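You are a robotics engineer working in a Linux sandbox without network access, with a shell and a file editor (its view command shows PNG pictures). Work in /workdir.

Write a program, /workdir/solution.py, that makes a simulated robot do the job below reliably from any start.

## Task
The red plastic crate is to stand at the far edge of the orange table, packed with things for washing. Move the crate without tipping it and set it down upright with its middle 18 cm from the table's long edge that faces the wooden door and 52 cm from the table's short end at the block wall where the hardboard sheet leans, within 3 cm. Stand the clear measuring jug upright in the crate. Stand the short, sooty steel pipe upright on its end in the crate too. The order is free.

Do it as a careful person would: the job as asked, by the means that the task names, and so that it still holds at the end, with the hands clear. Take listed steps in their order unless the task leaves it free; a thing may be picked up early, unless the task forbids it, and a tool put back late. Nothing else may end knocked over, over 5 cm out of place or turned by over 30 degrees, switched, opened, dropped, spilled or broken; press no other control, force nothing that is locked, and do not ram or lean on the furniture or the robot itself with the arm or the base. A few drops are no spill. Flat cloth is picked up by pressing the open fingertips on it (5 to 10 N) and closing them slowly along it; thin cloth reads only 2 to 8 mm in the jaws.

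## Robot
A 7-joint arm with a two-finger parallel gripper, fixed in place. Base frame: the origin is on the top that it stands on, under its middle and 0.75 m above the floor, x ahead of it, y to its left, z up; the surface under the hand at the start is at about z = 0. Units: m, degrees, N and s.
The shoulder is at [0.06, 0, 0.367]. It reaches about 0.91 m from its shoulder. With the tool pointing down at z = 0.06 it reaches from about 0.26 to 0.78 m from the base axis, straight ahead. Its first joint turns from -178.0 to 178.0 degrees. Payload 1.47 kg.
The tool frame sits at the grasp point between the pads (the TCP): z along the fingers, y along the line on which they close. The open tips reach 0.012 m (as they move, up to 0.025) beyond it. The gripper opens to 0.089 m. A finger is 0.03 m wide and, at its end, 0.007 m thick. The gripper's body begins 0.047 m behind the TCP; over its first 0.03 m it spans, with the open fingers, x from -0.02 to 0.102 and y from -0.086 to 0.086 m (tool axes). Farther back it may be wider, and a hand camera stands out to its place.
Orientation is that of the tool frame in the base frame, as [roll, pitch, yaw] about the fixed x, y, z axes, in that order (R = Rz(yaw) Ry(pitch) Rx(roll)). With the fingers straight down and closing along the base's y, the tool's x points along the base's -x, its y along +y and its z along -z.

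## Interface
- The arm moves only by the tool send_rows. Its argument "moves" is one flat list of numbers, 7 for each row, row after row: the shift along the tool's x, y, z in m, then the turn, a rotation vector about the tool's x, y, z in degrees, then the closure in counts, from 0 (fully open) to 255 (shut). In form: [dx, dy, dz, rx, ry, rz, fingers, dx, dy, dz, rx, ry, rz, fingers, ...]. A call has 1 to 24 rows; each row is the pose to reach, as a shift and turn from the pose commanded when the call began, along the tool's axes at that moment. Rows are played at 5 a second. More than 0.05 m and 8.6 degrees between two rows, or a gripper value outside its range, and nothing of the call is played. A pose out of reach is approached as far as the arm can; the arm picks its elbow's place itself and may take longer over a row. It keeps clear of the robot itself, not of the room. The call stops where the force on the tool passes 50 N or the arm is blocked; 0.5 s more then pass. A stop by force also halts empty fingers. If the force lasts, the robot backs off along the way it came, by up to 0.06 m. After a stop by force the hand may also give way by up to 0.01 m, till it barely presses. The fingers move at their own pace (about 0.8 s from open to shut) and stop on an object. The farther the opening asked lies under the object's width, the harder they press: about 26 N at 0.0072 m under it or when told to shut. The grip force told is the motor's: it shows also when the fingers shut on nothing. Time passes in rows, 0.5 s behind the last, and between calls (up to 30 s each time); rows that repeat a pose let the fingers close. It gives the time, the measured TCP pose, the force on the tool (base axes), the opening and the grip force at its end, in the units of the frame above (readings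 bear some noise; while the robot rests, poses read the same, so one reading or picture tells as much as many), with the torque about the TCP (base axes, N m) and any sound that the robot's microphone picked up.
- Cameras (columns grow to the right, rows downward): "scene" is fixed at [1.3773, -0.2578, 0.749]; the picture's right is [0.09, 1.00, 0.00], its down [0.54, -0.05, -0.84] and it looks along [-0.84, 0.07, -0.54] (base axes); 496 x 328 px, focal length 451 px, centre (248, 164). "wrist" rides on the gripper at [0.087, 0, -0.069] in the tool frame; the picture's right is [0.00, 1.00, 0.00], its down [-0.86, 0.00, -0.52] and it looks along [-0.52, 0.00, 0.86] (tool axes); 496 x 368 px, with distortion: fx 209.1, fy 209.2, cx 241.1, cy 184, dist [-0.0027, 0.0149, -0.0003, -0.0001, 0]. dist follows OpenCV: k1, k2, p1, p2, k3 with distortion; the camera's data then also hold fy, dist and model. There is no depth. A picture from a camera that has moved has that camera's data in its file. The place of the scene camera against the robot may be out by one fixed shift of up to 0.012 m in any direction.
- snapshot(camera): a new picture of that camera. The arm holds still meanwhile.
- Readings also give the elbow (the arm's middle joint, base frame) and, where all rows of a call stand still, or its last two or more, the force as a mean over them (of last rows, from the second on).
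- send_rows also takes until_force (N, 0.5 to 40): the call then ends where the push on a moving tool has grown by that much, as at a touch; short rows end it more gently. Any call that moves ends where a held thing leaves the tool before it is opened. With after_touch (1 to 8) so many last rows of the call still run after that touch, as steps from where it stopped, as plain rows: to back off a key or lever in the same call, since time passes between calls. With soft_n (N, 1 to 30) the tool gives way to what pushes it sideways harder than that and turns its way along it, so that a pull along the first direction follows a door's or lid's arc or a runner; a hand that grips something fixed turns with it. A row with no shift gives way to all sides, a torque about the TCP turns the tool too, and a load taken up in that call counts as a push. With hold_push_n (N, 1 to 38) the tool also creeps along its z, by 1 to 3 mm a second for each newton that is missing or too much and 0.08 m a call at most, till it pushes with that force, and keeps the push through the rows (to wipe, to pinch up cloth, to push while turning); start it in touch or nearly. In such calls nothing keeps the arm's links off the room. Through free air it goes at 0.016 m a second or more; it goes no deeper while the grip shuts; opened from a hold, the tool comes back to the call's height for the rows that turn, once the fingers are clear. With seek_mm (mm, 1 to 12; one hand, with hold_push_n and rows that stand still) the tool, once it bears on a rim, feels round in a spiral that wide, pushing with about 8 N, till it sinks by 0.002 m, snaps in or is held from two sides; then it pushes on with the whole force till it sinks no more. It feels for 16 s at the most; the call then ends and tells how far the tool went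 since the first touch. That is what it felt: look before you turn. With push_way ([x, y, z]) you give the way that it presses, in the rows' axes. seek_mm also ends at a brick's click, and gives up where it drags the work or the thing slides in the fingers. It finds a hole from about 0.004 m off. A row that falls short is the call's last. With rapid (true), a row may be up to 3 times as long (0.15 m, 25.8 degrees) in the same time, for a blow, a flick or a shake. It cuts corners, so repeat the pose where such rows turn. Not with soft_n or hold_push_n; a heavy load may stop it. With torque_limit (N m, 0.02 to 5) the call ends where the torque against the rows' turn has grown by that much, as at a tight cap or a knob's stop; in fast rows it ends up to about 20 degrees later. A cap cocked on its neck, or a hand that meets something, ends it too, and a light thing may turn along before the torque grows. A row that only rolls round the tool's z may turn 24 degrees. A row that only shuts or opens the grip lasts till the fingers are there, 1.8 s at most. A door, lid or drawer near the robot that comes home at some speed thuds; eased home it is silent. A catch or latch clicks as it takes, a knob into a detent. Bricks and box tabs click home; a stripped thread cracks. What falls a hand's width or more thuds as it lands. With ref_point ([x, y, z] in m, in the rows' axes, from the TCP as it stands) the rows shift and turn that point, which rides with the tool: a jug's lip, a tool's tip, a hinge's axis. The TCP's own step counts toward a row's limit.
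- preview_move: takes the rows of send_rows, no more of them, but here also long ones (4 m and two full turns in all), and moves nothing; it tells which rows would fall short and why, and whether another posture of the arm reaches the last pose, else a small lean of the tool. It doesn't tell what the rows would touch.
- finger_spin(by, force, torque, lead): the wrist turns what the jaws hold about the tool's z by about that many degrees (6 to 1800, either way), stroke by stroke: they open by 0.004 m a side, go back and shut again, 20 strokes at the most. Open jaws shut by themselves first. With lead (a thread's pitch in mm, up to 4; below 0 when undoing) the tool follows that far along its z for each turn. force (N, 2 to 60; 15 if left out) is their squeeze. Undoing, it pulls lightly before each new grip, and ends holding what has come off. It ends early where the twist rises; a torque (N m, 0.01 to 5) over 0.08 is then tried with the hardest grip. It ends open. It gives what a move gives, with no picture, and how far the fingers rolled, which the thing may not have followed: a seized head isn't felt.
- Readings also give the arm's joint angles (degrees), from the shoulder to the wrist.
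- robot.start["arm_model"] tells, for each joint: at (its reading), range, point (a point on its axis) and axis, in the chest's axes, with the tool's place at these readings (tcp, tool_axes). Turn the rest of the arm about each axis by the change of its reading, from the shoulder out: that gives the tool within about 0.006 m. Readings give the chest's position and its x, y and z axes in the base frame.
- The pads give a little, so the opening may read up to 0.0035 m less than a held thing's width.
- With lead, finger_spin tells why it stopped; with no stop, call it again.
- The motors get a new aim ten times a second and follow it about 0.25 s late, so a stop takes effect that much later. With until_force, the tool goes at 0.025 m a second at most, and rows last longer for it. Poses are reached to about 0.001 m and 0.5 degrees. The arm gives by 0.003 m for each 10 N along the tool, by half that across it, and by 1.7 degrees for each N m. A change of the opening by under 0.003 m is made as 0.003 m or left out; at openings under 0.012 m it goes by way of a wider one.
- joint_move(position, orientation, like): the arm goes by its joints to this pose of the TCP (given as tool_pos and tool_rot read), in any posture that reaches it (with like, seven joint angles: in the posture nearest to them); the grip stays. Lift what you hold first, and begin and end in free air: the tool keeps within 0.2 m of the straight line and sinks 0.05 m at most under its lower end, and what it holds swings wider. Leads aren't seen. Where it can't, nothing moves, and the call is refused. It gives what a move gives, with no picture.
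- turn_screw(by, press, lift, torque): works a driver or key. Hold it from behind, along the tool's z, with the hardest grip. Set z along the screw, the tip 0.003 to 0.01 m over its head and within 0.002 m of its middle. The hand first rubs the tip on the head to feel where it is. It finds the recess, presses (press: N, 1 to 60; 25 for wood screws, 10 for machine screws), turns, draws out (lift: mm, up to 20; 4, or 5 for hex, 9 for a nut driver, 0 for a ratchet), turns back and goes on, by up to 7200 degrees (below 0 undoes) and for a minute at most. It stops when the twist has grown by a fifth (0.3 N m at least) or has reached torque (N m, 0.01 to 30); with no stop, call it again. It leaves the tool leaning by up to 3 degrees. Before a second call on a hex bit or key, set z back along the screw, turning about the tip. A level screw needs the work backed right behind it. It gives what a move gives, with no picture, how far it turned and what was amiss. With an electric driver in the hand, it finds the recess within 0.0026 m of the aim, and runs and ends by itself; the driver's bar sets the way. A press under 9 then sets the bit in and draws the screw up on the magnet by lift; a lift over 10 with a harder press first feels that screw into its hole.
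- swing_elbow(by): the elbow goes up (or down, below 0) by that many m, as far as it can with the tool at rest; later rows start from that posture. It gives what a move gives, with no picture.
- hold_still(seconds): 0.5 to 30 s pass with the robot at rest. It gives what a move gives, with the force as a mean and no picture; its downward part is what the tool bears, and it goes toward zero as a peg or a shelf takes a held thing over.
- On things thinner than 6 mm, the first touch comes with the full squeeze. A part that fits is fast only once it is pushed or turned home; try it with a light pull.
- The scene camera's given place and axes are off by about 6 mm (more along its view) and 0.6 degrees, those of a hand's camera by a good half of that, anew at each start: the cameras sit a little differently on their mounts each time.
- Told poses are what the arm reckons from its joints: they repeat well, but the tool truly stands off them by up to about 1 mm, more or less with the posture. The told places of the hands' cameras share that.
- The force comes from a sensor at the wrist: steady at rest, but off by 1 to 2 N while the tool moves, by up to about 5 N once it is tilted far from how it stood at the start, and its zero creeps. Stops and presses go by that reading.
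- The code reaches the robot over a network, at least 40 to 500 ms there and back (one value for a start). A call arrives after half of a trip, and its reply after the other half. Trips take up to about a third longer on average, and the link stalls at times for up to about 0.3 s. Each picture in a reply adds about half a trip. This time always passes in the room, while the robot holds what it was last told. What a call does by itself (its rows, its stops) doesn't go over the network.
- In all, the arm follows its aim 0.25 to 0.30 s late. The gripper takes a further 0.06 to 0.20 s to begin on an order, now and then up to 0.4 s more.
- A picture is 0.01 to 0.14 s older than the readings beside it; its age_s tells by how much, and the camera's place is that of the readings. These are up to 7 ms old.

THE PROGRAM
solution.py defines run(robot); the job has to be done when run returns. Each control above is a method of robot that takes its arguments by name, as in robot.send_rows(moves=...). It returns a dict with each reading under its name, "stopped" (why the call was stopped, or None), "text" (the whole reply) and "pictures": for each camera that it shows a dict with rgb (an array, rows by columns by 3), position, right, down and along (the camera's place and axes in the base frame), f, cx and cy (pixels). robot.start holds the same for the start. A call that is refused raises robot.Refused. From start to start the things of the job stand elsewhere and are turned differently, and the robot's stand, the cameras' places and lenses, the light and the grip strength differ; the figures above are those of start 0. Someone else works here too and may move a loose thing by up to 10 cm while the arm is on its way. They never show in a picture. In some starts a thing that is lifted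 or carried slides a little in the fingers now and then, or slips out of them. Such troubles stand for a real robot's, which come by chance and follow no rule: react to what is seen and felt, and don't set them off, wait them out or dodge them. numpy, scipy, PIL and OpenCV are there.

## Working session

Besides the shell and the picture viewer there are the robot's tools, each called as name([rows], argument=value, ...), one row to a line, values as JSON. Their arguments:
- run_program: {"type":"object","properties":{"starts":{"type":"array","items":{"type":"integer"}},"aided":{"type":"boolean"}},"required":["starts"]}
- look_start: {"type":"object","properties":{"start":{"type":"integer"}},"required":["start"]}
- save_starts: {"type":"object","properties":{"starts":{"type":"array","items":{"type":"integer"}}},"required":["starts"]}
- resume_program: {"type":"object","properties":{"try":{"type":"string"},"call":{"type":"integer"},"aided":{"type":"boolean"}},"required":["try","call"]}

Start 0 reads:
t: 0.0
tool_pos: [0.343, -0.2118, 0.341]
tool_rot: [-180.0, 0.1, -180.0]
contact_force: [0.0, 0.0, 0.0]
wrist_torque: [0.0, 0.0, 0.0]
opening: 0.0888
finger_force: 0.2
joint angles: [-49.2, -23.7, 10.9, 137.3, 4.8, 66.1, 138.9]
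elbow: [0.0209, 0.06, 0.6559]
chest position: [0.0001, 0.0001, 0.367]
chest axes: [[1.0, 0.0, 0.0], [0.0, 1.0, 0.0], [0.0, 0.0, 1.0]]
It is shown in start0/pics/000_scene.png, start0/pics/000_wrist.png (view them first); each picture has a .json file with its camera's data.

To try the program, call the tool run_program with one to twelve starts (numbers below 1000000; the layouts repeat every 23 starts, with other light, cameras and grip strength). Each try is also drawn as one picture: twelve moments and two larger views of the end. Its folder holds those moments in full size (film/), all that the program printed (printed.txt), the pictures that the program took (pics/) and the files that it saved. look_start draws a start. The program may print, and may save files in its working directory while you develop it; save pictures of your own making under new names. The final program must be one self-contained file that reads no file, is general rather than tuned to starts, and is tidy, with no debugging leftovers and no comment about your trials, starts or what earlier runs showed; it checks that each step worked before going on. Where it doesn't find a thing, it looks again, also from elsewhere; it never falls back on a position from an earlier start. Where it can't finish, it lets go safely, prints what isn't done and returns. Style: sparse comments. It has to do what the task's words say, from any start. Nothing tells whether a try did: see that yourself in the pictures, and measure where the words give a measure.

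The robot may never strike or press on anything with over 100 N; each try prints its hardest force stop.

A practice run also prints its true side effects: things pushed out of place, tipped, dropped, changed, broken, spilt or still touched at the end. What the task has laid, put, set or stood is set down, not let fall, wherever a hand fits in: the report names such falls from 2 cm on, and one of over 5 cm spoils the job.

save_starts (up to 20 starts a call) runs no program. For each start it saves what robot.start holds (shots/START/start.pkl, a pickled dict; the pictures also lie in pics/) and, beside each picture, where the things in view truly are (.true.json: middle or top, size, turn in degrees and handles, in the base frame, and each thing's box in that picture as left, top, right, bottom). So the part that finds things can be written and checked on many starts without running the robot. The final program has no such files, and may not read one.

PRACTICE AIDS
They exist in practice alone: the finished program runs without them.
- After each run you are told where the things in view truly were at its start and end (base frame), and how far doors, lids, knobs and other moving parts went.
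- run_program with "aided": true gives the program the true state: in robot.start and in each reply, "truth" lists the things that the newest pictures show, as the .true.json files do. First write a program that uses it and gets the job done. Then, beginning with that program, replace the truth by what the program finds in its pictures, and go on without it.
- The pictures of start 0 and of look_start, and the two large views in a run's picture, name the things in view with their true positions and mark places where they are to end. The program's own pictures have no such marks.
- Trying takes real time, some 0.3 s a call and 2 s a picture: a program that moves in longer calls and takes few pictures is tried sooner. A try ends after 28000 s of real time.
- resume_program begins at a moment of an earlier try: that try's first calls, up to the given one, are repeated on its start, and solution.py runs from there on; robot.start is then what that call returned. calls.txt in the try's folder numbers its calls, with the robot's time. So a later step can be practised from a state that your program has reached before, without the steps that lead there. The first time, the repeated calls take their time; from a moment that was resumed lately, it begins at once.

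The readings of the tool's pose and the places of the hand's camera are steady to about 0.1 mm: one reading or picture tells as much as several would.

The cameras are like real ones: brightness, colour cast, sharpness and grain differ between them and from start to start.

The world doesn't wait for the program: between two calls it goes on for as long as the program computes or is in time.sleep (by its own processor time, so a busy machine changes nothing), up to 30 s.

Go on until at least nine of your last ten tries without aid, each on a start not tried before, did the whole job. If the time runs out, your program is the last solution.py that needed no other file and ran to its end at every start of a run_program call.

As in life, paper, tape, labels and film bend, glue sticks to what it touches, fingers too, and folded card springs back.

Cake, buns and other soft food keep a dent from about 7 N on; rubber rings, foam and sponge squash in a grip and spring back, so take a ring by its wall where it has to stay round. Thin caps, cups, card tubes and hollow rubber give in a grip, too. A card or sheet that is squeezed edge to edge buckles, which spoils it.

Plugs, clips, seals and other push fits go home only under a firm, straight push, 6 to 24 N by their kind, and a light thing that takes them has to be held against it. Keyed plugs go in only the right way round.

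```bash
cd /workdir; ls -laR . | head -50; cat start0/pics/*.json; nproc; python3 -V; pip list 2>/dev/null
```

```text
.:
total 16
drwxr-xr-x  4 agent agent 4096 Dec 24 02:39 .
drwxr-xr-x 22 root  root  4096 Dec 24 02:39 ..
drwxr-xr-x  2 agent agent 4096 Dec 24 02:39 pics
drwxr-xr-x  3 agent agent 4096 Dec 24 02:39 start0

./pics:
total 8
drwxr-xr-x 2 agent agent 4096 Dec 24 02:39 .
drwxr-xr-x 4 agent agent 4096 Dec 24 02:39 ..

./start0:
total 12
drwxr-xr-x 3 agent agent 4096 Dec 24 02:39 .
drwxr-xr-x 4 agent agent 4096 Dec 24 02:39 ..
drwxr-xr-x 2 agent agent 4096 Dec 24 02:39 pics

./start0/pics:
total 544
drwxr-xr-x 2 agent agent   4096 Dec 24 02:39 .
drwxr-xr-x 3 agent agent   4096 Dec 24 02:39 ..
-rw-r--r-- 1 agent agent    197 Jan  1  1970 000_scene.json
-rw-r--r-- 1 agent agent 273887 Jan  1  1970 000_scene.png
-rw-r--r-- 1 agent agent    273 Jan  1  1970 000_wrist.json
-rw-r--r-- 1 agent agent 262668 Jan  1  1970 000_wrist.png
{"position": [1.3773, -0.2578, 0.749], "right": [0.0867, 0.9962, 0.0], "down": [0.5386, -0.0469, -0.8412], "along": [-0.8381, 0.0729, -0.5407], "f": 450.6, "cx": 248.0, "cy": 164.0, "age_s": 0.092}{"position": [0.256, -0.2115, 0.41], "right": [0.0002, 1.0, 0.0005], "down": [0.8556, -0.0004, 0.5176], "along": [0.5176, 0.0003, -0.8556], "f": 209.1, "cx": 241.1, "cy": 184.0, "fy": 209.2, "dist": [-0.0027, 0.0149, -0.0003, -0.0001, 0], "model": "radial", "age_s": 0.021}2
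Python 3.13.15
```

View /workdir/start0/pics/000_scene.png

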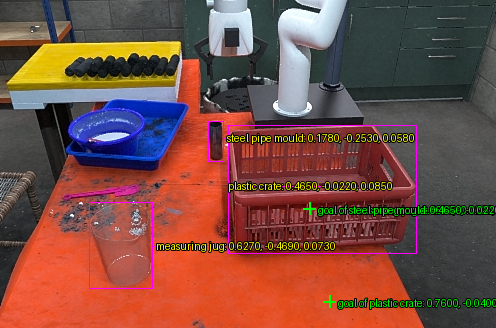

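View /workdir/start0/pics/000_wrist.png

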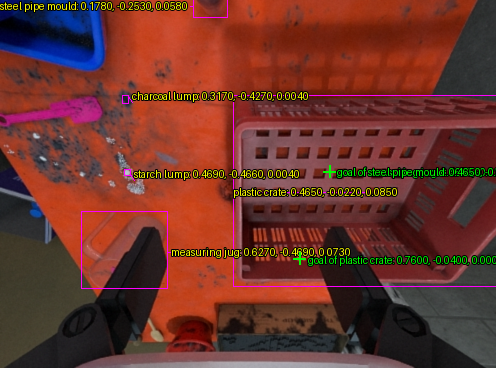

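save_starts(starts=[0,1,2,3,4,5,6,7,8,9,10,11,12,13,14,15,16,17,18,19])

```text
shots/0: start.pkl, pics/000_scene.true.json, pics/000_wrist.true.json
shots/1: start.pkl, pics/000_scene.true.json, pics/000_wrist.true.json
shots/2: start.pkl, pics/000_scene.true.json, pics/000_wrist.true.json
shots/3: start.pkl, pics/000_scene.true.json, pics/000_wrist.true.json
shots/4: start.pkl, pics/000_scene.true.json, pics/000_wrist.true.json
shots/5: start.pkl, pics/000_scene.true.json, pics/000_wrist.true.json
shots/6: start.pkl, pics/000_scene.true.json, pics/000_wrist.true.json
shots/7: start.pkl, pics/000_scene.true.json, pics/000_wrist.true.json
shots/8: start.pkl, pics/000_scene.true.json, pics/000_wrist.true.json
shots/9: start.pkl, pics/000_scene.true.json, pics/000_wrist.true.json
shots/10: start.pkl, pics/000_scene.true.json, pics/000_wrist.true.json
shots/11: start.pkl, pics/000_scene.true.json, pics/000_wrist.true.json
shots/12: start.pkl, pics/000_scene.true.json, pics/000_wrist.true.json
shots/13: start.pkl, pics/000_scene.true.json, pics/000_wrist.true.json
shots/14: start.pkl, pics/000_scene.true.json, pics/000_wrist.true.json
shots/15: start.pkl, pics/000_scene.true.json, pics/000_wrist.true.json
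shots/16: start.pkl, pics/000_scene.true.json, pics/000_wrist.true.json
shots/17: start.pkl, pics/000_scene.true.json, pics/000_wrist.true.json
shots/18: start.pkl, pics/000_scene.true.json, pics/000_wrist.true.json
shots/19: start.pkl, pics/000_scene.true.json, pics/000_wrist.true.json
```

look_start(start=1)

```text
t: 0.0
tool_pos: [0.2231, -0.3624, 0.2459]
tool_rot: [-180.0, 0.0, -180.0]
contact_force: [0.0, 0.0, 0.0]
wrist_torque: [0.0, 0.0, 0.0]
opening: 0.089
finger_force: 0.1
joint angles: [-69.5, -7.3, 3.7, 139.2, 0.6, 48.0, 113.8]
elbow: [0.068, -0.0131, 0.6641]
chest position: [-0.0001, 0.0001, 0.3668]
chest axes: [[1.0, 0.0, 0.0], [0.0, 1.0, 0.0], [0.0, 0.0, 1.0]]
pictures: runs/002_start1/pics/000_scene.png, runs/002_start1/pics/000_wrist.png
```

look_start(start=2)

```text
t: 0.0
tool_pos: [0.3089, -0.3014, 0.3326]
tool_rot: [179.8, 0.0, 179.5]
contact_force: [0.0, 0.0, 0.0]
wrist_torque: [0.0, 0.0, 0.0]
opening: 0.0887
finger_force: 0.0
joint angles: [-56.3, -15.1, 5.3, 131.6, 1.7, 63.6, 128.6]
elbow: [0.05, 0.0241, 0.6641]
chest position: [0.0002, -0.0002, 0.3673]
chest axes: [[1.0, 0.0, 0.0], [0.0, 1.0, 0.0], [0.0, 0.0, 1.0]]
pictures: runs/003_start2/pics/000_scene.png, runs/003_start2/pics/000_wrist.png
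```

save_starts(starts=[20,21,22,23,24,25,26,27,28,29,30,31,32,33,34,35,36,37,38,39])

```text
shots/20: start.pkl, pics/000_scene.true.json, pics/000_wrist.true.json
shots/21: start.pkl, pics/000_scene.true.json, pics/000_wrist.true.json
shots/22: start.pkl, pics/000_scene.true.json, pics/000_wrist.true.json
shots/23: start.pkl, pics/000_scene.true.json, pics/000_wrist.true.json
shots/24: start.pkl, pics/000_scene.true.json, pics/000_wrist.true.json
shots/25: start.pkl, pics/000_scene.true.json, pics/000_wrist.true.json
shots/26: start.pkl, pics/000_scene.true.json, pics/000_wrist.true.json
shots/27: start.pkl, pics/000_scene.true.json, pics/000_wrist.true.json
shots/28: start.pkl, pics/000_scene.true.json, pics/000_wrist.true.json
shots/29: start.pkl, pics/000_scene.true.json, pics/000_wrist.true.json
shots/30: start.pkl, pics/000_scene.true.json, pics/000_wrist.true.json
shots/31: start.pkl, pics/000_scene.true.json, pics/000_wrist.true.json
shots/32: start.pkl, pics/000_scene.true.json, pics/000_wrist.true.json
shots/33: start.pkl, pics/000_scene.true.json, pics/000_wrist.true.json
shots/34: start.pkl, pics/000_scene.true.json, pics/000_wrist.true.json
shots/35: start.pkl, pics/000_scene.true.json, pics/000_wrist.true.json
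shots/36: start.pkl, pics/000_scene.true.json, pics/000_wrist.true.json
shots/37: start.pkl, pics/000_scene.true.json, pics/000_wrist.true.json
shots/38: start.pkl, pics/000_scene.true.json, pics/000_wrist.true.json
shots/39: start.pkl, pics/000_scene.true.json, pics/000_wrist.true.json
```

```bash
cd /workdir; ls -R shots/0; cat shots/0/pics/*.true.json; python3 -c "
import pickle
s=pickle.load(open('shots/0/start.pkl','rb'))
for k,v in s.items():
    if k=='pictures':
        for c,p in v.items(): print(c,{a:(b if a!='rgb' else b.shape) for a,b in p.items()})
    else: print(k,repr(v))
"; python3 -c "
import numpy,scipy,cv2,PIL; print(numpy.__version__,scipy.__version__,cv2.__version__,PIL.__version__)
import matplotlib"; free -g
```

```text
shots/0:
pics
start.pkl

shots/0/pics:
000_scene.json
000_scene.png
000_scene.true.json
000_wrist.json
000_wrist.png
000_wrist.true.json
{"time_s": 0.0, "things": [{"name": "plastic crate", "centre": [0.465, -0.022, 0.085], "size": [0.4, 0.3, 0.17], "yaw": 90.0, "tilt": 0, "foot_top_z": [0.0, 0.17], "handles": [[0.465, -0.217, 0.155], [0.465, 0.173, 0.155]], "box": [228, 125, 416, 253]}, {"name": "bare back strip", "top": [0.43, 0.0, 0.0], "size": [1.1, 0.25], "yaw": 0.0}, {"name": "measuring jug", "centre": [0.627, -0.469, 0.073], "size": [0.173, 0.12, 0.145], "yaw": -147.0, "tilt": 0, "foot_top_z": [0.0, 0.145], "handles": [[0.56, -0.513, 0.08]], "box": [89, 202, 152, 288]}, {"name": "crate", "top": [0.465, -0.022, 0.012], "size": [0.362, 0.262], "yaw": 90.0}, {"name": "steel pipe mould", "centre": [0.178, -0.253, 0.058], "size": [0.041, 0.041, 0.116], "yaw": -159.0, "tilt": 0, "foot_top_z": [0.0, 0.116], "box": [208, 121, 223, 161]}, {"name": "charcoal lump", "centre": [0.317, -0.427, 0.004], "size": [0.014, 0.009, 0.007], "yaw":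 0.0, "tilt": 0, "foot_top_z": [0.0, 0.007]}, {"name": "starch lump", "centre": [0.469, -0.466, 0.004], "size": [0.016, 0.013, 0.008], "yaw": 150.0, "tilt": 0, "foot_top_z": [0.0, 0.008]}]}{"time_s": 0.0, "things": [{"name": "plastic crate", "centre": [0.465, -0.022, 0.085], "size": [0.4, 0.3, 0.17], "yaw": 90.0, "tilt": 0, "foot_top_z": [0.0, 0.17], "handles": [[0.465, -0.217, 0.155], [0.465, 0.173, 0.155]], "box": [233, 95, 501, 286]}, {"name": "bare back strip", "top": [0.43, 0.0, 0.0], "size": [1.1, 0.25], "yaw": 0.0}, {"name": "measuring jug", "centre": [0.627, -0.469, 0.073], "size": [0.173, 0.12, 0.145], "yaw": -147.0, "tilt": 0, "foot_top_z": [0.0, 0.145], "handles": [[0.56, -0.513, 0.08]], "box": [81, 211, 167, 288]}, {"name": "crate", "top": [0.465, -0.022, 0.012], "size": [0.362, 0.262], "yaw": 90.0}, {"name": "steel pipe mould", "centre": [0.178, -0.253, 0.058], "size": [0.041, 0.041, 0.116], "yaw": -159.0, "tilt": 0, "foot_top_z": [0.0, 0.116], "box": [193, -4, 227, 17]}, {"name": "charcoal lump", "centre": [0.317, -0.427, 0.004], "size": [0.014, 0.009, 0.007], "yaw": 0.0, "tilt": 0, "foot_top_z": [0.0, 0.007], "box": [122, 95, 128, 103]}, {"name": "starch lump", "centre": [0.469, -0.466, 0.004], "size": [0.016, 0.013, 0.008], "yaw": 150.0, "tilt": 0, "foot_top_z": [0.0, 0.008], "box": [124, 169, 130, 175]}]}stopped None
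text 't: 0.0\ntool_pos: [0.343, -0.2118, 0.341]\ntool_rot: [-180.0, 0.1, -180.0]\ncontact_force: [0.0, 0.0, 0.0]\nwrist_torque: [0.0, 0.0, 0.0]\nopening: 0.0888\nfinger_force: 0.2\njoint angles: [-49.2, -23.7, 10.9, 137.3, 4.8, 66.1, 138.9]\nelbow: [0.0209, 0.06, 0.6559]\nchest position: [0.0001, 0.0001, 0.367]\nchest axes: [[1.0, 0.0, 0.0], [0.0, 1.0, 0.0], [0.0, 0.0, 1.0]]'
t 0.0
tool_pos [0.343, -0.2118, 0.341]
tool_rot [-180.0, 0.1, -180.0]
contact_force [0.0, 0.0, 0.0]
wrist_torque [0.0, 0.0, 0.0]
opening 0.0888
finger_force 0.2
joint angles [-49.2, -23.7, 10.9, 137.3, 4.8, 66.1, 138.9]
elbow [0.0209, 0.06, 0.6559]
chest position [0.0001, 0.0001, 0.367]
chest axes [[1.0, 0.0, 0.0], [0.0, 1.0, 0.0], [0.0, 0.0, 1.0]]
scene {'position': array([ 1.3773, -0.2578,  0.749 ]), 'right': array([0.0867, 0.9962, 0.    ]), 'down': array([ 0.5386, -0.0469, -0.8412]), 'along': array([-0.8381,  0.0729, -0.5407]), 'f': 450.6, 'cx': 248.0, 'cy': 164.0, 'age_s': 0.092, 'rgb': (328, 496, 3)}
wrist {'position': array([ 0.256 , -0.2115,  0.41  ]), 'right': array([2.e-04, 1.e+00, 5.e-04]), 'down': array([ 8.556e-01, -4.000e-04,  5.176e-01]), 'along': array([ 5.176e-01,  3.000e-04, -8.556e-01]), 'f': 209.1, 'cx': 241.1, 'cy': 184.0, 'fy': 209.2, 'dist': array([-0.0027,  0.0149, -0.0003, -0.0001,  0.    ]), 'model': 'radial', 'age_s': 0.021, 'rgb': (368, 496, 3)}
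arm_model {'at': [-49.15, -23.67, 10.9, 137.26, 4.83, 66.07, 138.9], 'range': [[-175.0, 175.0], [-116.0, 118.0], [-175.0, 175.0], [-3.0, 181.0], [-175.0, 175.0], [-95.0, 178.0], [-175.0, 175.0]], 'point': [[0.06, 0.0, 0.0], [0.06, 0.0, 0.0], [-0.0169, 0.089, 0.2684], [0.0214, 0.0598, 0.2891], [0.2853, -0.1617, 0.221], [0.2853, -0.1617, 0.221], [0.3427, -0.2116, 0.124]], 'axis': [[0.0, 0.0, 1.0], [0.7564, 0.6541, 0.0], [-0.2626, 0.3037, 0.9158], [0.6295, 0.7733, -0.0759], [0.6892, -0.6008, -0.405], [0.6575, 0.7535, 0.0011], [0.0012, 0.0004, -1.0]], 'slides': [False, False, False, False, False, False, False], 'tcp': [0.3429, -0.2116, -0.0258], 'tool_axes': [[-1.0, 0.0001, -0.0012], [0.0001, 1.0, 0.0004], [0.0012, 0.0004, -1.0]]}
2.3.5 1.16.1 4.12.0 12.3.0
               total        used        free      shared  buff/cache   available
Mem:               3           0           3           0           0           3
Swap:              0           0           0Traceback (most recent call last):
  File "<string>", line 3, in <module>
    import matplotlib
ModuleNotFoundError: No module named 'matplotlib'
```

View /workdir/runs/002_start1/pics/000_scene.png

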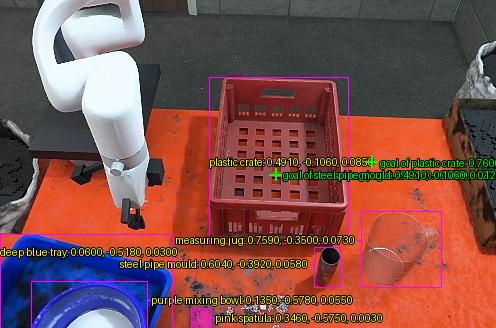

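View /workdir/runs/003_start2/pics/000_scene.png

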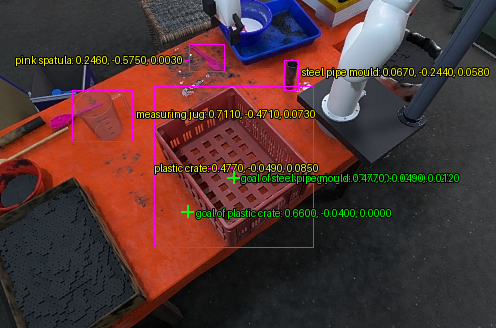

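```bash
cd /workdir; mkdir -p dev; cat > dev/sheet.py <<'E'
import pickle,json,numpy as np,cv2
for cam in ['scene','wrist']:
  for k,rng in enumerate([range(0,12),range(12,24)]):
    ims=[]
    for s in rng:
        d=pickle.load(open(f'shots/{s}/start.pkl','rb'))
        im=d['pictures'][cam]['rgb'][:,:,::-1].copy()
        im=cv2.resize(im,(496,368 if cam=='wrist' else 328))
        cv2.putText(im,str(s),(5,25),0,0.8,(0,255,255),2)
        ims.append(im)
    cv2.imwrite(f'dev/sheet_{cam}{k}.png',np.vstack([np.hstack(ims[i:i+3]) for i in range(0,12,3)]))
for s in range(40):
    d=pickle.load(open(f'shots/{s}/start.pkl','rb'))
    T={}
    for cam in ['scene','wrist']:
        for t in json.load(open(f'shots/{s}/pics/000_{cam}.true.json'))['things']: T[t['name']]=t
    p=d['pictures']['scene'];w=d['pictures']['wrist']
    g=lambda n:(T[n]['centre'][:2],T[n]['yaw']) if n in T else None
    print(s,'tool',d['tool_pos'],'cam',p['position'].round(2),p['f'],p['rgb'].shape[:2],w['f'],'\n   crate',g('plastic crate'),'jug',g('measuring jug'),'pipe',g('steel pipe mould'),'strip',T.get('bare back strip',{}).get('top'),T.get('bare back strip',{}).get('yaw'))
E
python3 dev/sheet.py
```

```text
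0 tool [0.343, -0.2118, 0.341] cam [ 1.38 -0.26  0.75] 450.6 (328, 496) 209.1 
   crate ([0.465, -0.022], 90.0) jug ([0.627, -0.469], -147.0) pipe ([0.178, -0.253], -159.0) strip [0.43, 0.0, 0.0] 0.0
1 tool [0.2231, -0.3624, 0.2459] cam [ 0.45 -0.83  0.99] 450.6 (328, 496) 209.1 
   crate ([0.491, -0.106], 90.0) jug ([0.759, -0.35], 16.0) pipe ([0.604, -0.392], 94.0) strip [0.43, 0.0, 0.0] 0.0
2 tool [0.3089, -0.3014, 0.3326] cam [0.76 0.42 1.  ] 339.9 (328, 496) 209.1 
   crate ([0.477, -0.049], 90.0) jug ([0.711, -0.471], 178.0) pipe ([0.067, -0.244], -156.0) strip [0.33, 0.0, 0.0] 0.0
3 tool [0.2306, -0.3024, 0.3015] cam [-0.56 -0.75  0.87] 450.6 (328, 496) 209.1 
   crate ([0.32, -0.379], 45.0) jug ([0.209, -0.752], -53.0) pipe ([-0.005, -0.276], -120.0) strip [0.304, -0.304, 0.0] -45.0
4 tool [0.1922, -0.357, 0.2842] cam [ 1.05 -0.81  0.84] 450.6 (328, 496) 209.1 
   crate ([0.533, -0.064], 90.0) jug ([0.686, -0.479], 80.0) pipe ([0.422, -0.536], -88.0) strip [0.43, 0.0, 0.0] 0.0
5 tool [0.5169, 0.0598, 0.2585] cam [ 0.4  -1.1   1.22] 450.6 (328, 496) 209.1 
   crate ([0.529, -0.04], 90.0) jug ([0.75, -0.34], -160.0) pipe ([0.239, -0.279], -78.0) strip [0.33, 0.0, 0.0] 0.0
6 tool [0.4874, -0.2181, 0.2506] cam [0.98 0.23 1.04] 337.2 (328, 496) 209.1 
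   crate ([0.585, -0.032], 90.0) jug ([0.692, -0.432], 79.0) pipe ([0.531, -0.467], 33.0) strip [0.43, 0.0, 0.0] 0.0
7 tool [0.4754, -0.1759, 0.284] cam [-0.23  1.27  1.51] 450.6 (328, 496) 209.1 
   crate ([0.586, 0.212], 0.0) jug ([0.273, -0.239], 79.0) pipe ([0.188, 0.14], 88.0) strip [0.6, 0.17, 0.0] -90.0
8 tool [0.4459, -0.1301, 0.3139] cam [ 0.34 -0.82  1.06] 322.4 (328, 496) 209.1 
   crate ([0.648, -0.095], -45.0) jug ([0.107, -0.205], -156.0) pipe ([0.359, -0.029], 42.0) strip [0.545, -0.304, 0.0] -135.0
9 tool [-0.1419, -0.4809, 0.3407] cam [ 1.08 -0.63  0.77] 288.5 (328, 496) 209.1 
   crate ([0.291, -0.376], 45.0) jug ([0.229, -0.759], 148.0) pipe ([0.025, -0.598], -99.0) strip [0.304, -0.304, 0.0] -45.0
10 tool [0.4166, 0.0341, 0.3355] cam [-0.05 -0.94  0.79] 434.0 (328, 496) 209.1 
   crate ([0.386, -0.107], 90.0) jug ([0.728, -0.448], 70.0) pipe ([0.586, -0.372], 160.0) strip [0.43, 0.0, 0.0] 0.0
11 tool [0.4576, 0.0685, 0.2873] cam [ 0.33 -0.78  1.05] 436.3 (328, 496) 209.1 
   crate ([0.571, -0.012], 90.0) jug ([0.789, -0.403], 17.0) pipe ([0.444, -0.351], 112.0) strip [0.43, 0.0, 0.0] 0.0
12 tool [0.1367, -0.3413, 0.2977] cam [ 1.24 -0.18  0.78] 450.6 (328, 496) 209.1 
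   crate ([0.454, -0.118], 90.0) jug ([0.708, -0.463], 161.0) pipe ([0.314, -0.438], 119.0) strip [0.33, 0.0, 0.0] 0.0
13 tool [0.4482, -0.1616, 0.3343] cam [-0.41 -0.96  0.89] 450.6 (328, 496) 209.1 
   crate ([0.302, -0.365], 45.0) jug ([0.176, -0.758], -119.0) pipe ([0.12, -0.537], 119.0) strip [0.304, -0.304, 0.0] -45.0
14 tool [0.3775, -0.2168, 0.2803] cam [1.22 0.24 1.31] 450.6 (328, 496) 209.1 
   crate ([0.604, -0.048], 90.0) jug ([0.672, -0.39], -11.0) pipe ([0.334, -0.336], -26.0) strip [0.43, 0.0, 0.0] 0.0
15 tool [0.4649, -0.0256, 0.3299] cam [ 0.27 -1.02  1.33] 450.6 (328, 496) 209.1 
   crate ([0.572, -0.044], 90.0) jug ([0.725, -0.413], -140.0) pipe ([0.494, -0.41], -176.0) strip [0.43, 0.0, 0.0] 0.0
16 tool [0.3933, -0.2477, 0.3378] cam [0.23 0.94 0.97] 313.7 (328, 496) 209.1 
   crate ([0.491, 0.314], 0.0) jug ([0.24, -0.16], -108.0) pipe ([0.292, -0.005], -20.0) strip [0.6, 0.17, 0.0] -90.0
17 tool [0.0376, -0.369, 0.3125] cam [ 0.78 -0.7   1.05] 313.0 (328, 496) 209.1 
   crate ([0.318, -0.356], 45.0) jug ([0.205, -0.777], -84.0) pipe ([0.132, -0.64], 51.0) strip [0.304, -0.304, 0.0] -45.0
18 tool [0.3944, 0.1668, 0.3062] cam [ 1.2  -0.3   0.93] 436.7 (328, 496) 209.1 
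   crate ([0.445, -0.066], 90.0) jug ([0.735, -0.409], -167.0) pipe ([0.474, -0.4], -43.0) strip [0.43, 0.0, 0.0] 0.0
19 tool [0.4626, 0.01, 0.2568] cam [ 1.05 -0.17  1.02] 355.9 (328, 496) 209.1 
   crate ([0.556, 0.351], 0.0) jug ([0.193, -0.344], 96.0) pipe ([0.214, 0.187], -144.0) strip [0.6, 0.17, 0.0] -90.0
20 tool [0.1717, -0.3675, 0.2763] cam [0.28 0.53 1.03] 352.3 (328, 496) 209.1 
   crate ([0.468, -0.078], 90.0) jug ([0.756, -0.405], 6.0) pipe ([0.309, -0.502], 92.0) strip [0.33, 0.0, 0.0] 0.0
21 tool [0.3108, -0.3033, 0.2938] cam [1.41 0.02 1.13] 450.6 (328, 496) 209.1 
   crate ([0.448, -0.073], 90.0) jug ([0.687, -0.438], 150.0) pipe ([0.368, -0.332], 137.0) strip [0.33, 0.0, 0.0] 0.0
22 tool [0.4786, -0.1596, 0.2386] cam [ 0.07 -0.9   0.92] 450.6 (328, 496) 209.1 
   crate ([0.625, -0.047], 90.0) jug ([0.706, -0.398], 59.0) pipe ([0.268, -0.231], -37.0) strip [0.43, 0.0, 0.0] 0.0
23 tool [0.4481, -0.1175, 0.337] cam [ 0.35 -0.89  1.04] 450.6 (328, 496) 209.1 
   crate ([0.465, -0.022], 90.0) jug ([0.627, -0.469], -147.0) pipe ([0.178, -0.253], -159.0) strip [0.43, 0.0, 0.0] 0.0
24 tool [0.337, -0.2297, 0.2368] cam [ 0.37 -0.86  0.96] 450.3 (328, 496) 209.1 
   crate ([0.491, -0.106], 90.0) jug ([0.759, -0.35], 16.0) pipe ([0.604, -0.392], 94.0) strip [0.43, 0.0, 0.0] 0.0
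25 tool [0.4422, -0.2799, 0.3089] cam [1.02 0.2  0.95] 326.8 (328, 496) 209.1 
   crate ([0.477, -0.049], 90.0) jug ([0.711, -0.471], 178.0) pipe ([0.067, -0.244], -156.0) strip [0.33, 0.0, 0.0] 0.0
26 tool [-0.0898, -0.3454, 0.2925] cam [ 0.73 -0.06  1.05] 450.6 (328, 496) 209.1 
   crate ([0.32, -0.379], 45.0) jug ([0.209, -0.752], -53.0) pipe ([-0.005, -0.276], -120.0) strip [0.304, -0.304, 0.0] -45.0
27 tool [0.4871, -0.2183, 0.2528] cam [ 0.66 -0.94  0.95] 450.6 (328, 496) 209.1 
   crate ([0.533, -0.064], 90.0) jug ([0.686, -0.479], 80.0) pipe ([0.422, -0.536], -88.0) strip [0.43, 0.0, 0.0] 0.0
28 tool [0.4629, 0.0155, 0.2586] cam [ 0.17 -0.79  1.01] 407.7 (328, 496) 209.1 
   crate ([0.529, -0.04], 90.0) jug ([0.75, -0.34], -160.0) pipe ([0.239, -0.279], -78.0) strip [0.33, 0.0, 0.0] 0.0
29 tool [0.4346, 0.1799, 0.3335] cam [ 1.35 -0.14  0.78] 450.6 (328, 496) 209.1 
   crate ([0.585, -0.032], 90.0) jug ([0.692, -0.432], 79.0) pipe ([0.531, -0.467], 33.0) strip [0.43, 0.0, 0.0] 0.0
30 tool [0.4075, 0.1396, 0.288] cam [ 0.11 -0.56  0.93] 382.3 (328, 496) 209.1 
   crate ([0.586, 0.212], 0.0) jug ([0.273, -0.239], 79.0) pipe ([0.188, 0.14], 88.0) strip [0.6, 0.17, 0.0] -90.0
31 tool [0.2014, -0.3025, 0.2474] cam [1.11 0.09 0.98] 294.7 (328, 496) 209.1 
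   crate ([0.648, -0.095], -45.0) jug ([0.107, -0.205], -156.0) pipe ([0.359, -0.029], 42.0) strip [0.545, -0.304, 0.0] -135.0
32 tool [-0.1503, -0.4184, 0.2661] cam [ 0.91 -0.08  0.93] 418.9 (328, 496) 209.1 
   crate ([0.291, -0.376], 45.0) jug ([0.23, -0.759], 148.0) pipe ([0.025, -0.597], -99.0) strip [0.304, -0.304, 0.0] -45.0
33 tool [0.2404, -0.3814, 0.2407] cam [ 1.04 -0.85  0.78] 450.6 (328, 496) 209.1 
   crate ([0.386, -0.107], 90.0) jug ([0.728, -0.448], 70.0) pipe ([0.586, -0.372], 160.0) strip [0.43, 0.0, 0.0] 0.0
34 tool [0.4935, 0.0392, 0.3243] cam [ 0.38 -0.79  1.05] 442.8 (328, 496) 209.1 
   crate ([0.571, -0.012], 90.0) jug ([0.789, -0.403], 17.0) pipe ([0.444, -0.351], 112.0) strip None None
35 tool [0.4914, -0.2029, 0.2864] cam [ 0.25 -0.8   1.05] 414.8 (328, 496) 209.1 
   crate ([0.454, -0.118], 90.0) jug ([0.708, -0.463], 161.0) pipe ([0.314, -0.438], 119.0) strip [0.33, 0.0, 0.0] 0.0
36 tool [0.0095, -0.3959, 0.2925] cam [-0.31 -1.06  0.92] 450.6 (328, 496) 209.1 
   crate ([0.302, -0.366], 45.0) jug ([0.175, -0.758], -119.0) pipe ([0.12, -0.537], 119.0) strip [0.304, -0.304, 0.0] -45.0
37 tool [0.336, -0.3085, 0.2903] cam [1.   0.46 0.87] 342.2 (328, 496) 209.1 
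   crate ([0.604, -0.048], 90.0) jug ([0.672, -0.39], -11.0) pipe ([0.334, -0.336], -26.0) strip [0.43, 0.0, 0.0] 0.0
38 tool [0.4794, 0.2232, 0.2464] cam [ 0.32 -1.16  1.18] 450.6 (328, 496) 209.1 
   crate ([0.572, -0.044], 90.0) jug ([0.725, -0.413], -140.0) pipe ([0.494, -0.41], -176.0) strip [0.43, 0.0, 0.0] 0.0
39 tool [0.4282, 0.2175, 0.3339] cam [-0.03 -0.56  0.92] 450.6 (328, 496) 209.1 
   crate ([0.491, 0.314], 0.0) jug ([0.241, -0.16], -108.0) pipe ([0.292, -0.005], -20.0) strip [0.6, 0.17, 0.0] -90.0
```

View /workdir/dev/sheet_scene0.png

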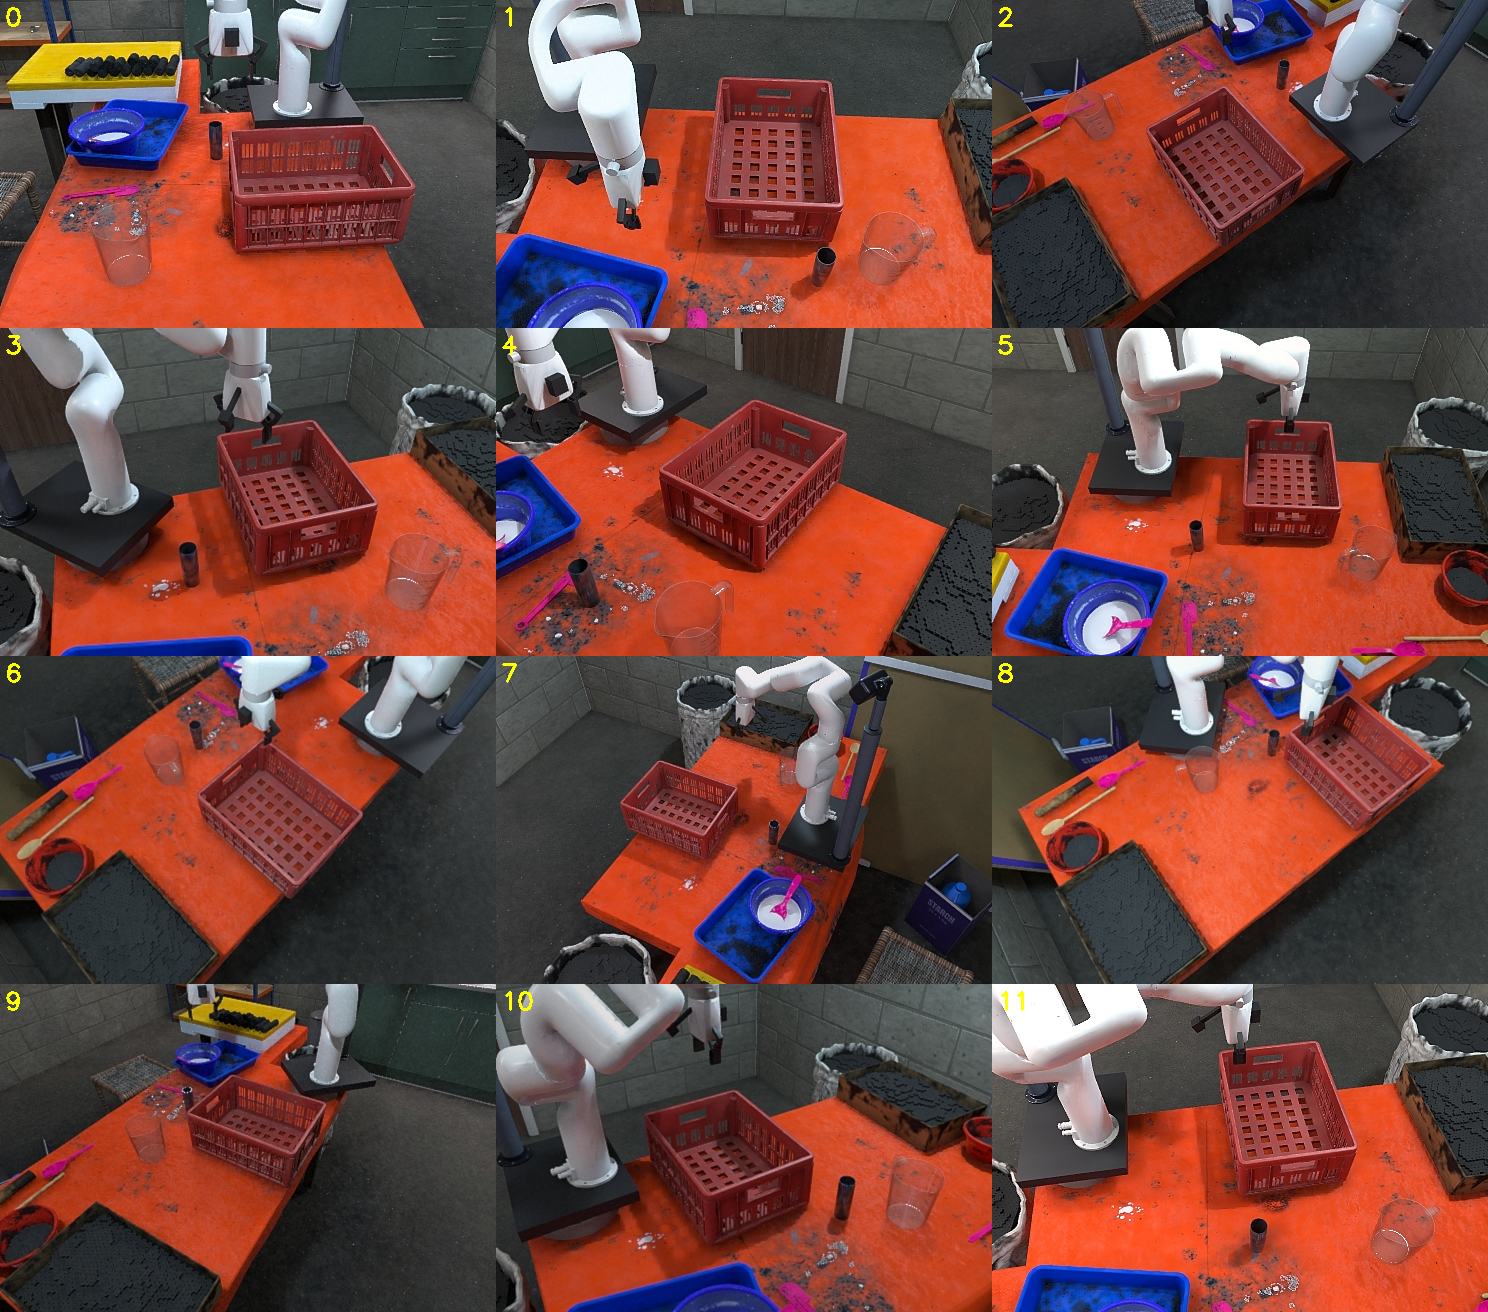

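View /workdir/dev/sheet_scene1.png

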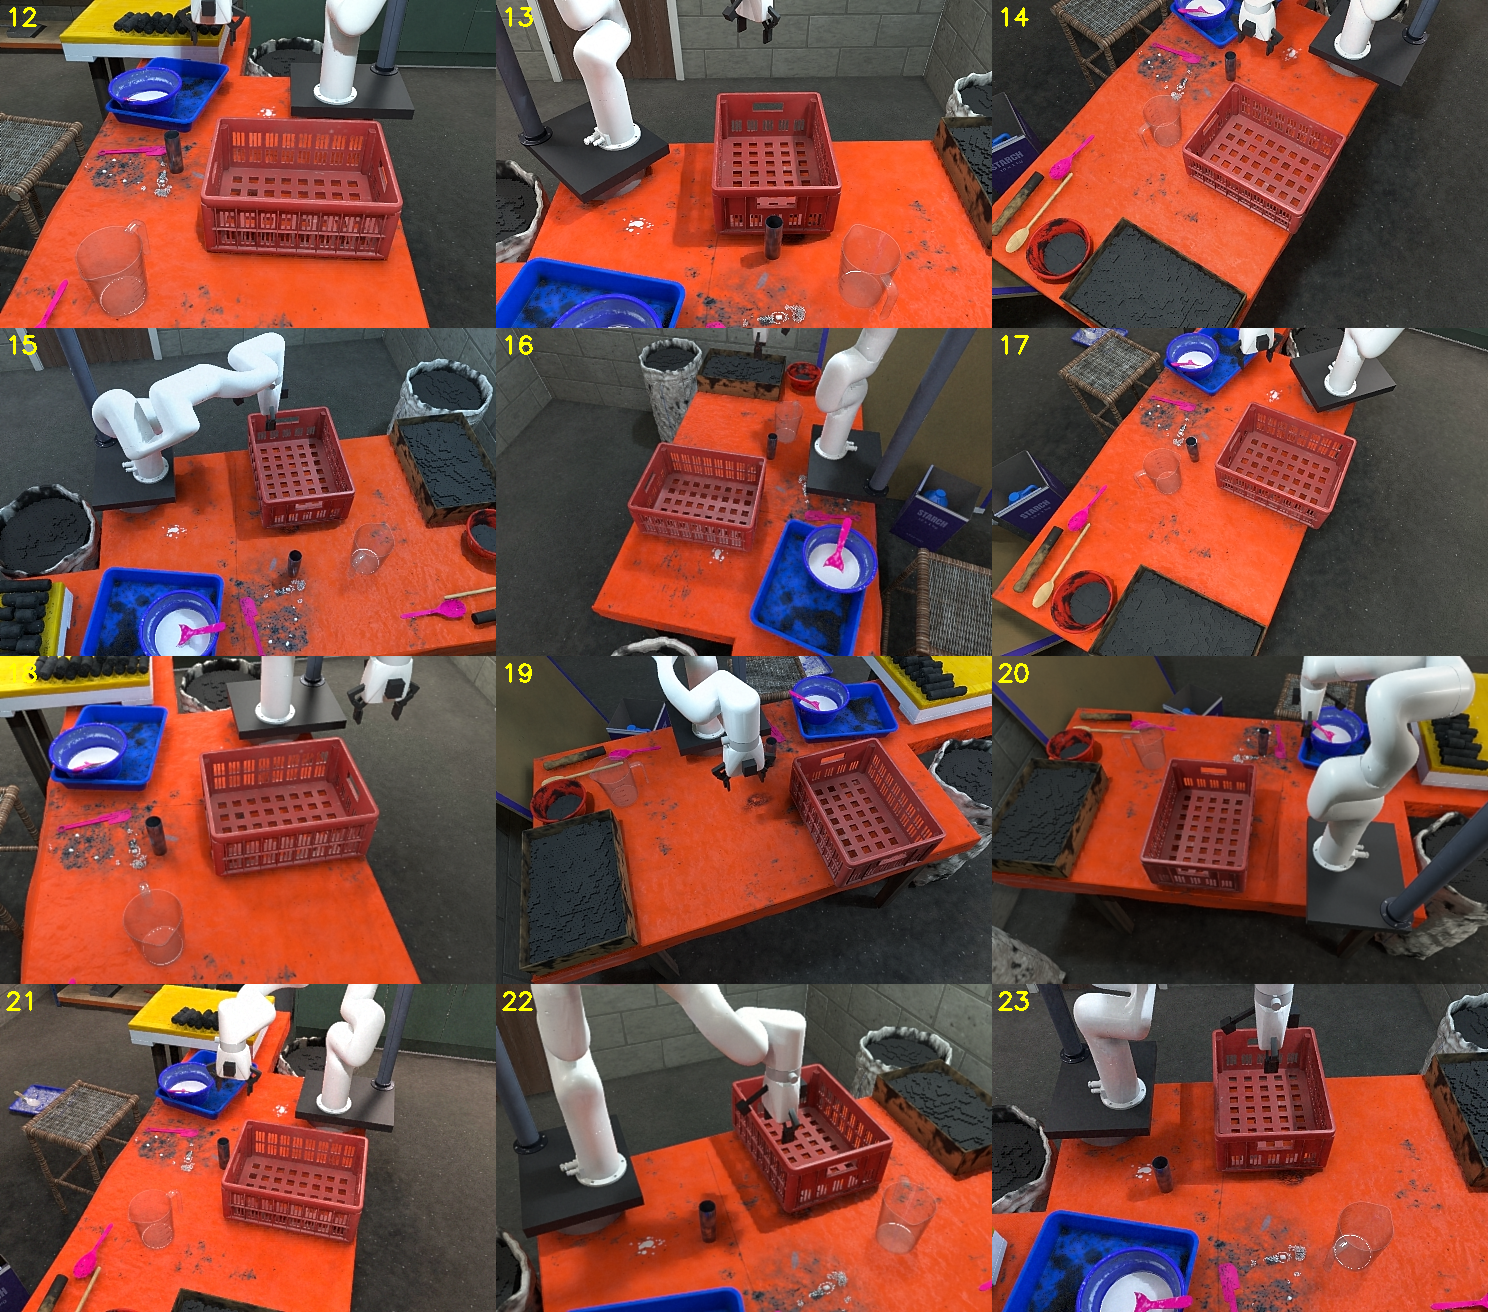

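```bash
cd /workdir; cat > dev/base.py <<'E'
import numpy as np, cv2, pickle, time
from scipy.spatial.transform import Rotation as Rot

def rpy(a): return Rot.from_euler('xyz', a, degrees=True).as_matrix()
def rz(a): return Rot.from_euler('z', a, degrees=True).as_matrix()
def ry(a): return Rot.from_euler('y', a, degrees=True).as_matrix()
def rx(a): return Rot.from_euler('x', a, degrees=True).as_matrix()
DOWN=np.diag([-1.,1,-1])
def down(yaw,tilt=0): return rz(yaw)@ry(-tilt)@DOWN
LOG=[]
class Arm:
    def __init__(s,robot):
        s.r=robot; s.take(robot.start); s.grip=0
    def take(s,o):
        s.o=o; s.p=np.array(o['tool_pos']); s.R=rpy(o['tool_rot']); return o
    def go(s,p,R=None,grip=None,step=0.04,ang=7,hold=0,**kw):
        p=np.array(p,float); R=s.R if R is None else R
        if grip is not None: s.grip=grip
        while True:
            d=s.R.T@(p-s.p); w=Rot.from_matrix(s.R.T@R).as_rotvec(degrees=True)
            n=max(1,int(np.ceil(max(np.linalg.norm(d)/step,np.linalg.norm(w)/ang))))
            m=min(n,24-hold); rows=[]
            for i in list(range(1,m+1))+[m]*hold: rows+=[*(d*i/n),*(w*i/n),s.grip]
            o=s.take(s.r.send_rows(moves=[float(x) for x in rows],**kw))
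            if m==n or o['stopped']: 
                if o['stopped']: print('STOP',o['stopped'])
                return o
    def snap(s,tag,cam='wrist'):
        o=s.r.snapshot(camera=cam)
        LOG.append(dict(tag=tag,cam=cam,pic=o['pictures'][cam],p=s.p,R=s.R,truth=o.get('truth'),q=s.o.get('joint angles')))
        return o
def truth(o):
    t=o['truth']
    if isinstance(t,dict): t=t.get('things',t)
    return {x['name']:x for x in t}
def save(): pickle.dump(LOG,open('log.pkl','wb'))
E
cat dev/base.py > solution.py; cat >> solution.py <<'E'
def run(robot):
    a=Arm(robot)
    print(robot.start['truth'])
    T=truth(robot.start)
    o=a.go([a.p[0],a.p[1],0.45])
    print(o.keys(), o['pictures'].keys(), o['text'])
    az0=np.degrees(np.arctan2(a.p[1],a.p[0]-0.06))
    def pol(az,r,z): return [0.06+r*np.cos(np.radians(az)),r*np.sin(np.radians(az)),z]
    a.go(pol(az0,0.33,0.6),down(az0))
    for az in [-60,-100,-60,-20,20,60,100,60,20,-20]:
        a.go(pol(az,0.33,0.6),down(az))
        o=a.snap('survey'); T.update(truth(o)); print(az,a.p,a.o['joint angles'])
    print(o.keys(),o['text'])
    for k,v in T.items(): print(v)
    for name in ['measuring jug','steel pipe mould']:
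        c=np.array(T[name]['centre']); az=np.degrees(np.arctan2(c[1],c[0]-0.06)); r=np.hypot(c[0]-0.06,c[1])
        a.go(pol(az,min(r,0.6),0.4),down(az)); a.snap(name)
        a.go(pol(az,min(r,0.68),0.25),down(az)); a.snap(name)
        a.go(pol(az,min(r,0.68),0.19),down(az)); a.snap(name)
        if r>0.5: a.go(pol(az,r-0.12,0.25),down(az,30)); a.snap(name)
        a.go(pol(az,min(r,0.6),0.4),down(az))
    print(robot.preview_move(moves=[-0.5,0,0,0,0,0,0]))
    save()
E
```

```text
(no output)
```

run_program(starts=[0], aided=true)

```text
start 0: the program ran to its end; ended at 36 s after 39 calls; force stops 0; side effects: none; picture: runs/005_start0/film.png
truly, at the start (base frame, m): plastic crate middle [0.465, -0.022, 0.085], turned 90.0 degrees; bare back strip top [0.43, 0.0, 0.0], turned 0.0 degrees; measuring jug middle [0.627, -0.469, 0.073], turned -147.0 degrees; crate top [0.465, -0.022, 0.012], turned 90.0 degrees; steel pipe mould middle [0.178, -0.253, 0.058], turned -159.0 degrees; charcoal lump middle [0.317, -0.427, 0.004], turned 0.0 degrees; starch lump middle [0.469, -0.466, 0.004], turned 150.0 degrees
truly, at the end (base frame, m): plastic crate middle [0.465, -0.022, 0.085], turned 90.0 degrees; bare back strip top [0.43, 0.0, 0.0], turned 0.0 degrees; measuring jug middle [0.627, -0.469, 0.073], turned -147.0 degrees; crate top [0.465, -0.022, 0.012], turned 90.0 degrees; steel pipe mould middle [0.178, -0.253, 0.058], turned -159.0 degrees
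9.0, 10.5, 110.5, 168.2]
-20 [ 0.3703 -0.1127  0.6003] [-86.4, -29.3, 39.6, 88.2, 19.8, 113.8, 157.8]
20 [0.3697 0.1107 0.6005] [-68.1, -40.4, 43.0, 87.2, 31.3, 120.4, 144.4]
60 [0.2257 0.2874 0.6005] [-77.8, -67.7, 24.2, 78.7, 61.1, 154.5, 110.6]
100 [0.1901 0.2942 0.6002] [-77.8, -70.4, 18.6, 78.9, 61.8, 160.0, 102.9]
60 [0.2243 0.2854 0.5994] [-82.0, -69.3, 21.0, 78.2, 62.7, 158.3, 106.6]
20 [0.3713 0.1126 0.5998] [-109.4, -64.4, 29.5, 81.0, 56.5, 147.6, 115.8]
-20 [ 0.3689 -0.1127  0.6005] [-136.1, -57.6, 36.6, 83.2, 48.1, 137.3, 125.2]
dict_keys(['stopped', 'text', 'taken', 'truth', 'pictures']) taken
{'name': 'plastic crate', 'centre': [0.465, -0.022, 0.085], 'size': [0.4, 0.3, 0.17], 'yaw': 90.0, 'tilt': 0, 'foot_top_z': [0.0, 0.17], 'handles': [[0.465, -0.217, 0.155], [0.465, 0.173, 0.155]]}
{'name': 'bare back strip', 'top': [0.43, 0.0, 0.0], 'size': [1.1, 0.25], 'yaw': 0.0}
{'name': 'measuring jug', 'centre': [0.627, -0.469, 0.073], 'size': [0.173, 0.12, 0.145], 'yaw': -147.0, 'tilt': 0, 'foot_top_z': [0.0, 0.145], 'handles': [[0.56, -0.513, 0.08]]}
{'name': 'crate', 'top': [0.465, -0.022, 0.012], 'size': [0.362, 0.262], 'yaw': 90.0}
{'name': 'steel pipe mould', 'centre': [0.178, -0.253, 0.058], 'size': [0.041, 0.041, 0.116], 'yaw': -159.0, 'tilt': 0, 'foot_top_z': [0.0, 0.116]}
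{'name': 'charcoal lump', 'centre': [0.317, -0.427, 0.004], 'size': [0.014, 0.009, 0.007], 'yaw': 0.0, 'tilt': 0, 'foot_top_z': [0.0, 0.007]}
{'name': 'starch lump', 'centre': [0.469, -0.466, 0.004], 'size': [0.016, 0.013, 0.008], 'yaw': 150.0, 'tilt': 0, 'foot_top_z': [0.0, 0.008]}
{'stopped': None, 'text': 'would fall short: row 1 (row 1: joint 1 at its end (1 is at the shoulder); short by 0.269 m and 0.0 degrees; no clear posture reaches the last pose from here)', 'would fall short': 'row 1 (row 1: joint 1 at its end (1 is at the shoulder); short by 0.269 m and 0.0 degrees; no clear posture reaches the last pose from here)', 'truth': [{'name': 'plastic crate', 'centre': [0.465, -0.022, 0.085], 'size': [0.4, 0.3, 0.17], 'yaw': 90.0, 'tilt': 0, 'foot_top_z': [0.0, 0.17], 'handles': [[0.465, -0.217, 0.155], [0.465, 0.173, 0.155]]}, {'name': 'measuring jug', 'centre': [0.627, -0.469, 0.073], 'size': [0.173, 0.12, 0.145], 'yaw': -147.0, 'tilt': 0, 'foot_top_z': [0.0, 0.145], 'handles': [[0.56, -0.513, 0.08]]}, {'name': 'steel pipe mould', 'centre': [0.178, -0.253, 0.058], 'size': [0.041, 0.041, 0.116], 'yaw': -159.0, 'tilt': 0, 'foot_top_z': [0.0, 0.116]}], 'pictures': {}}
```

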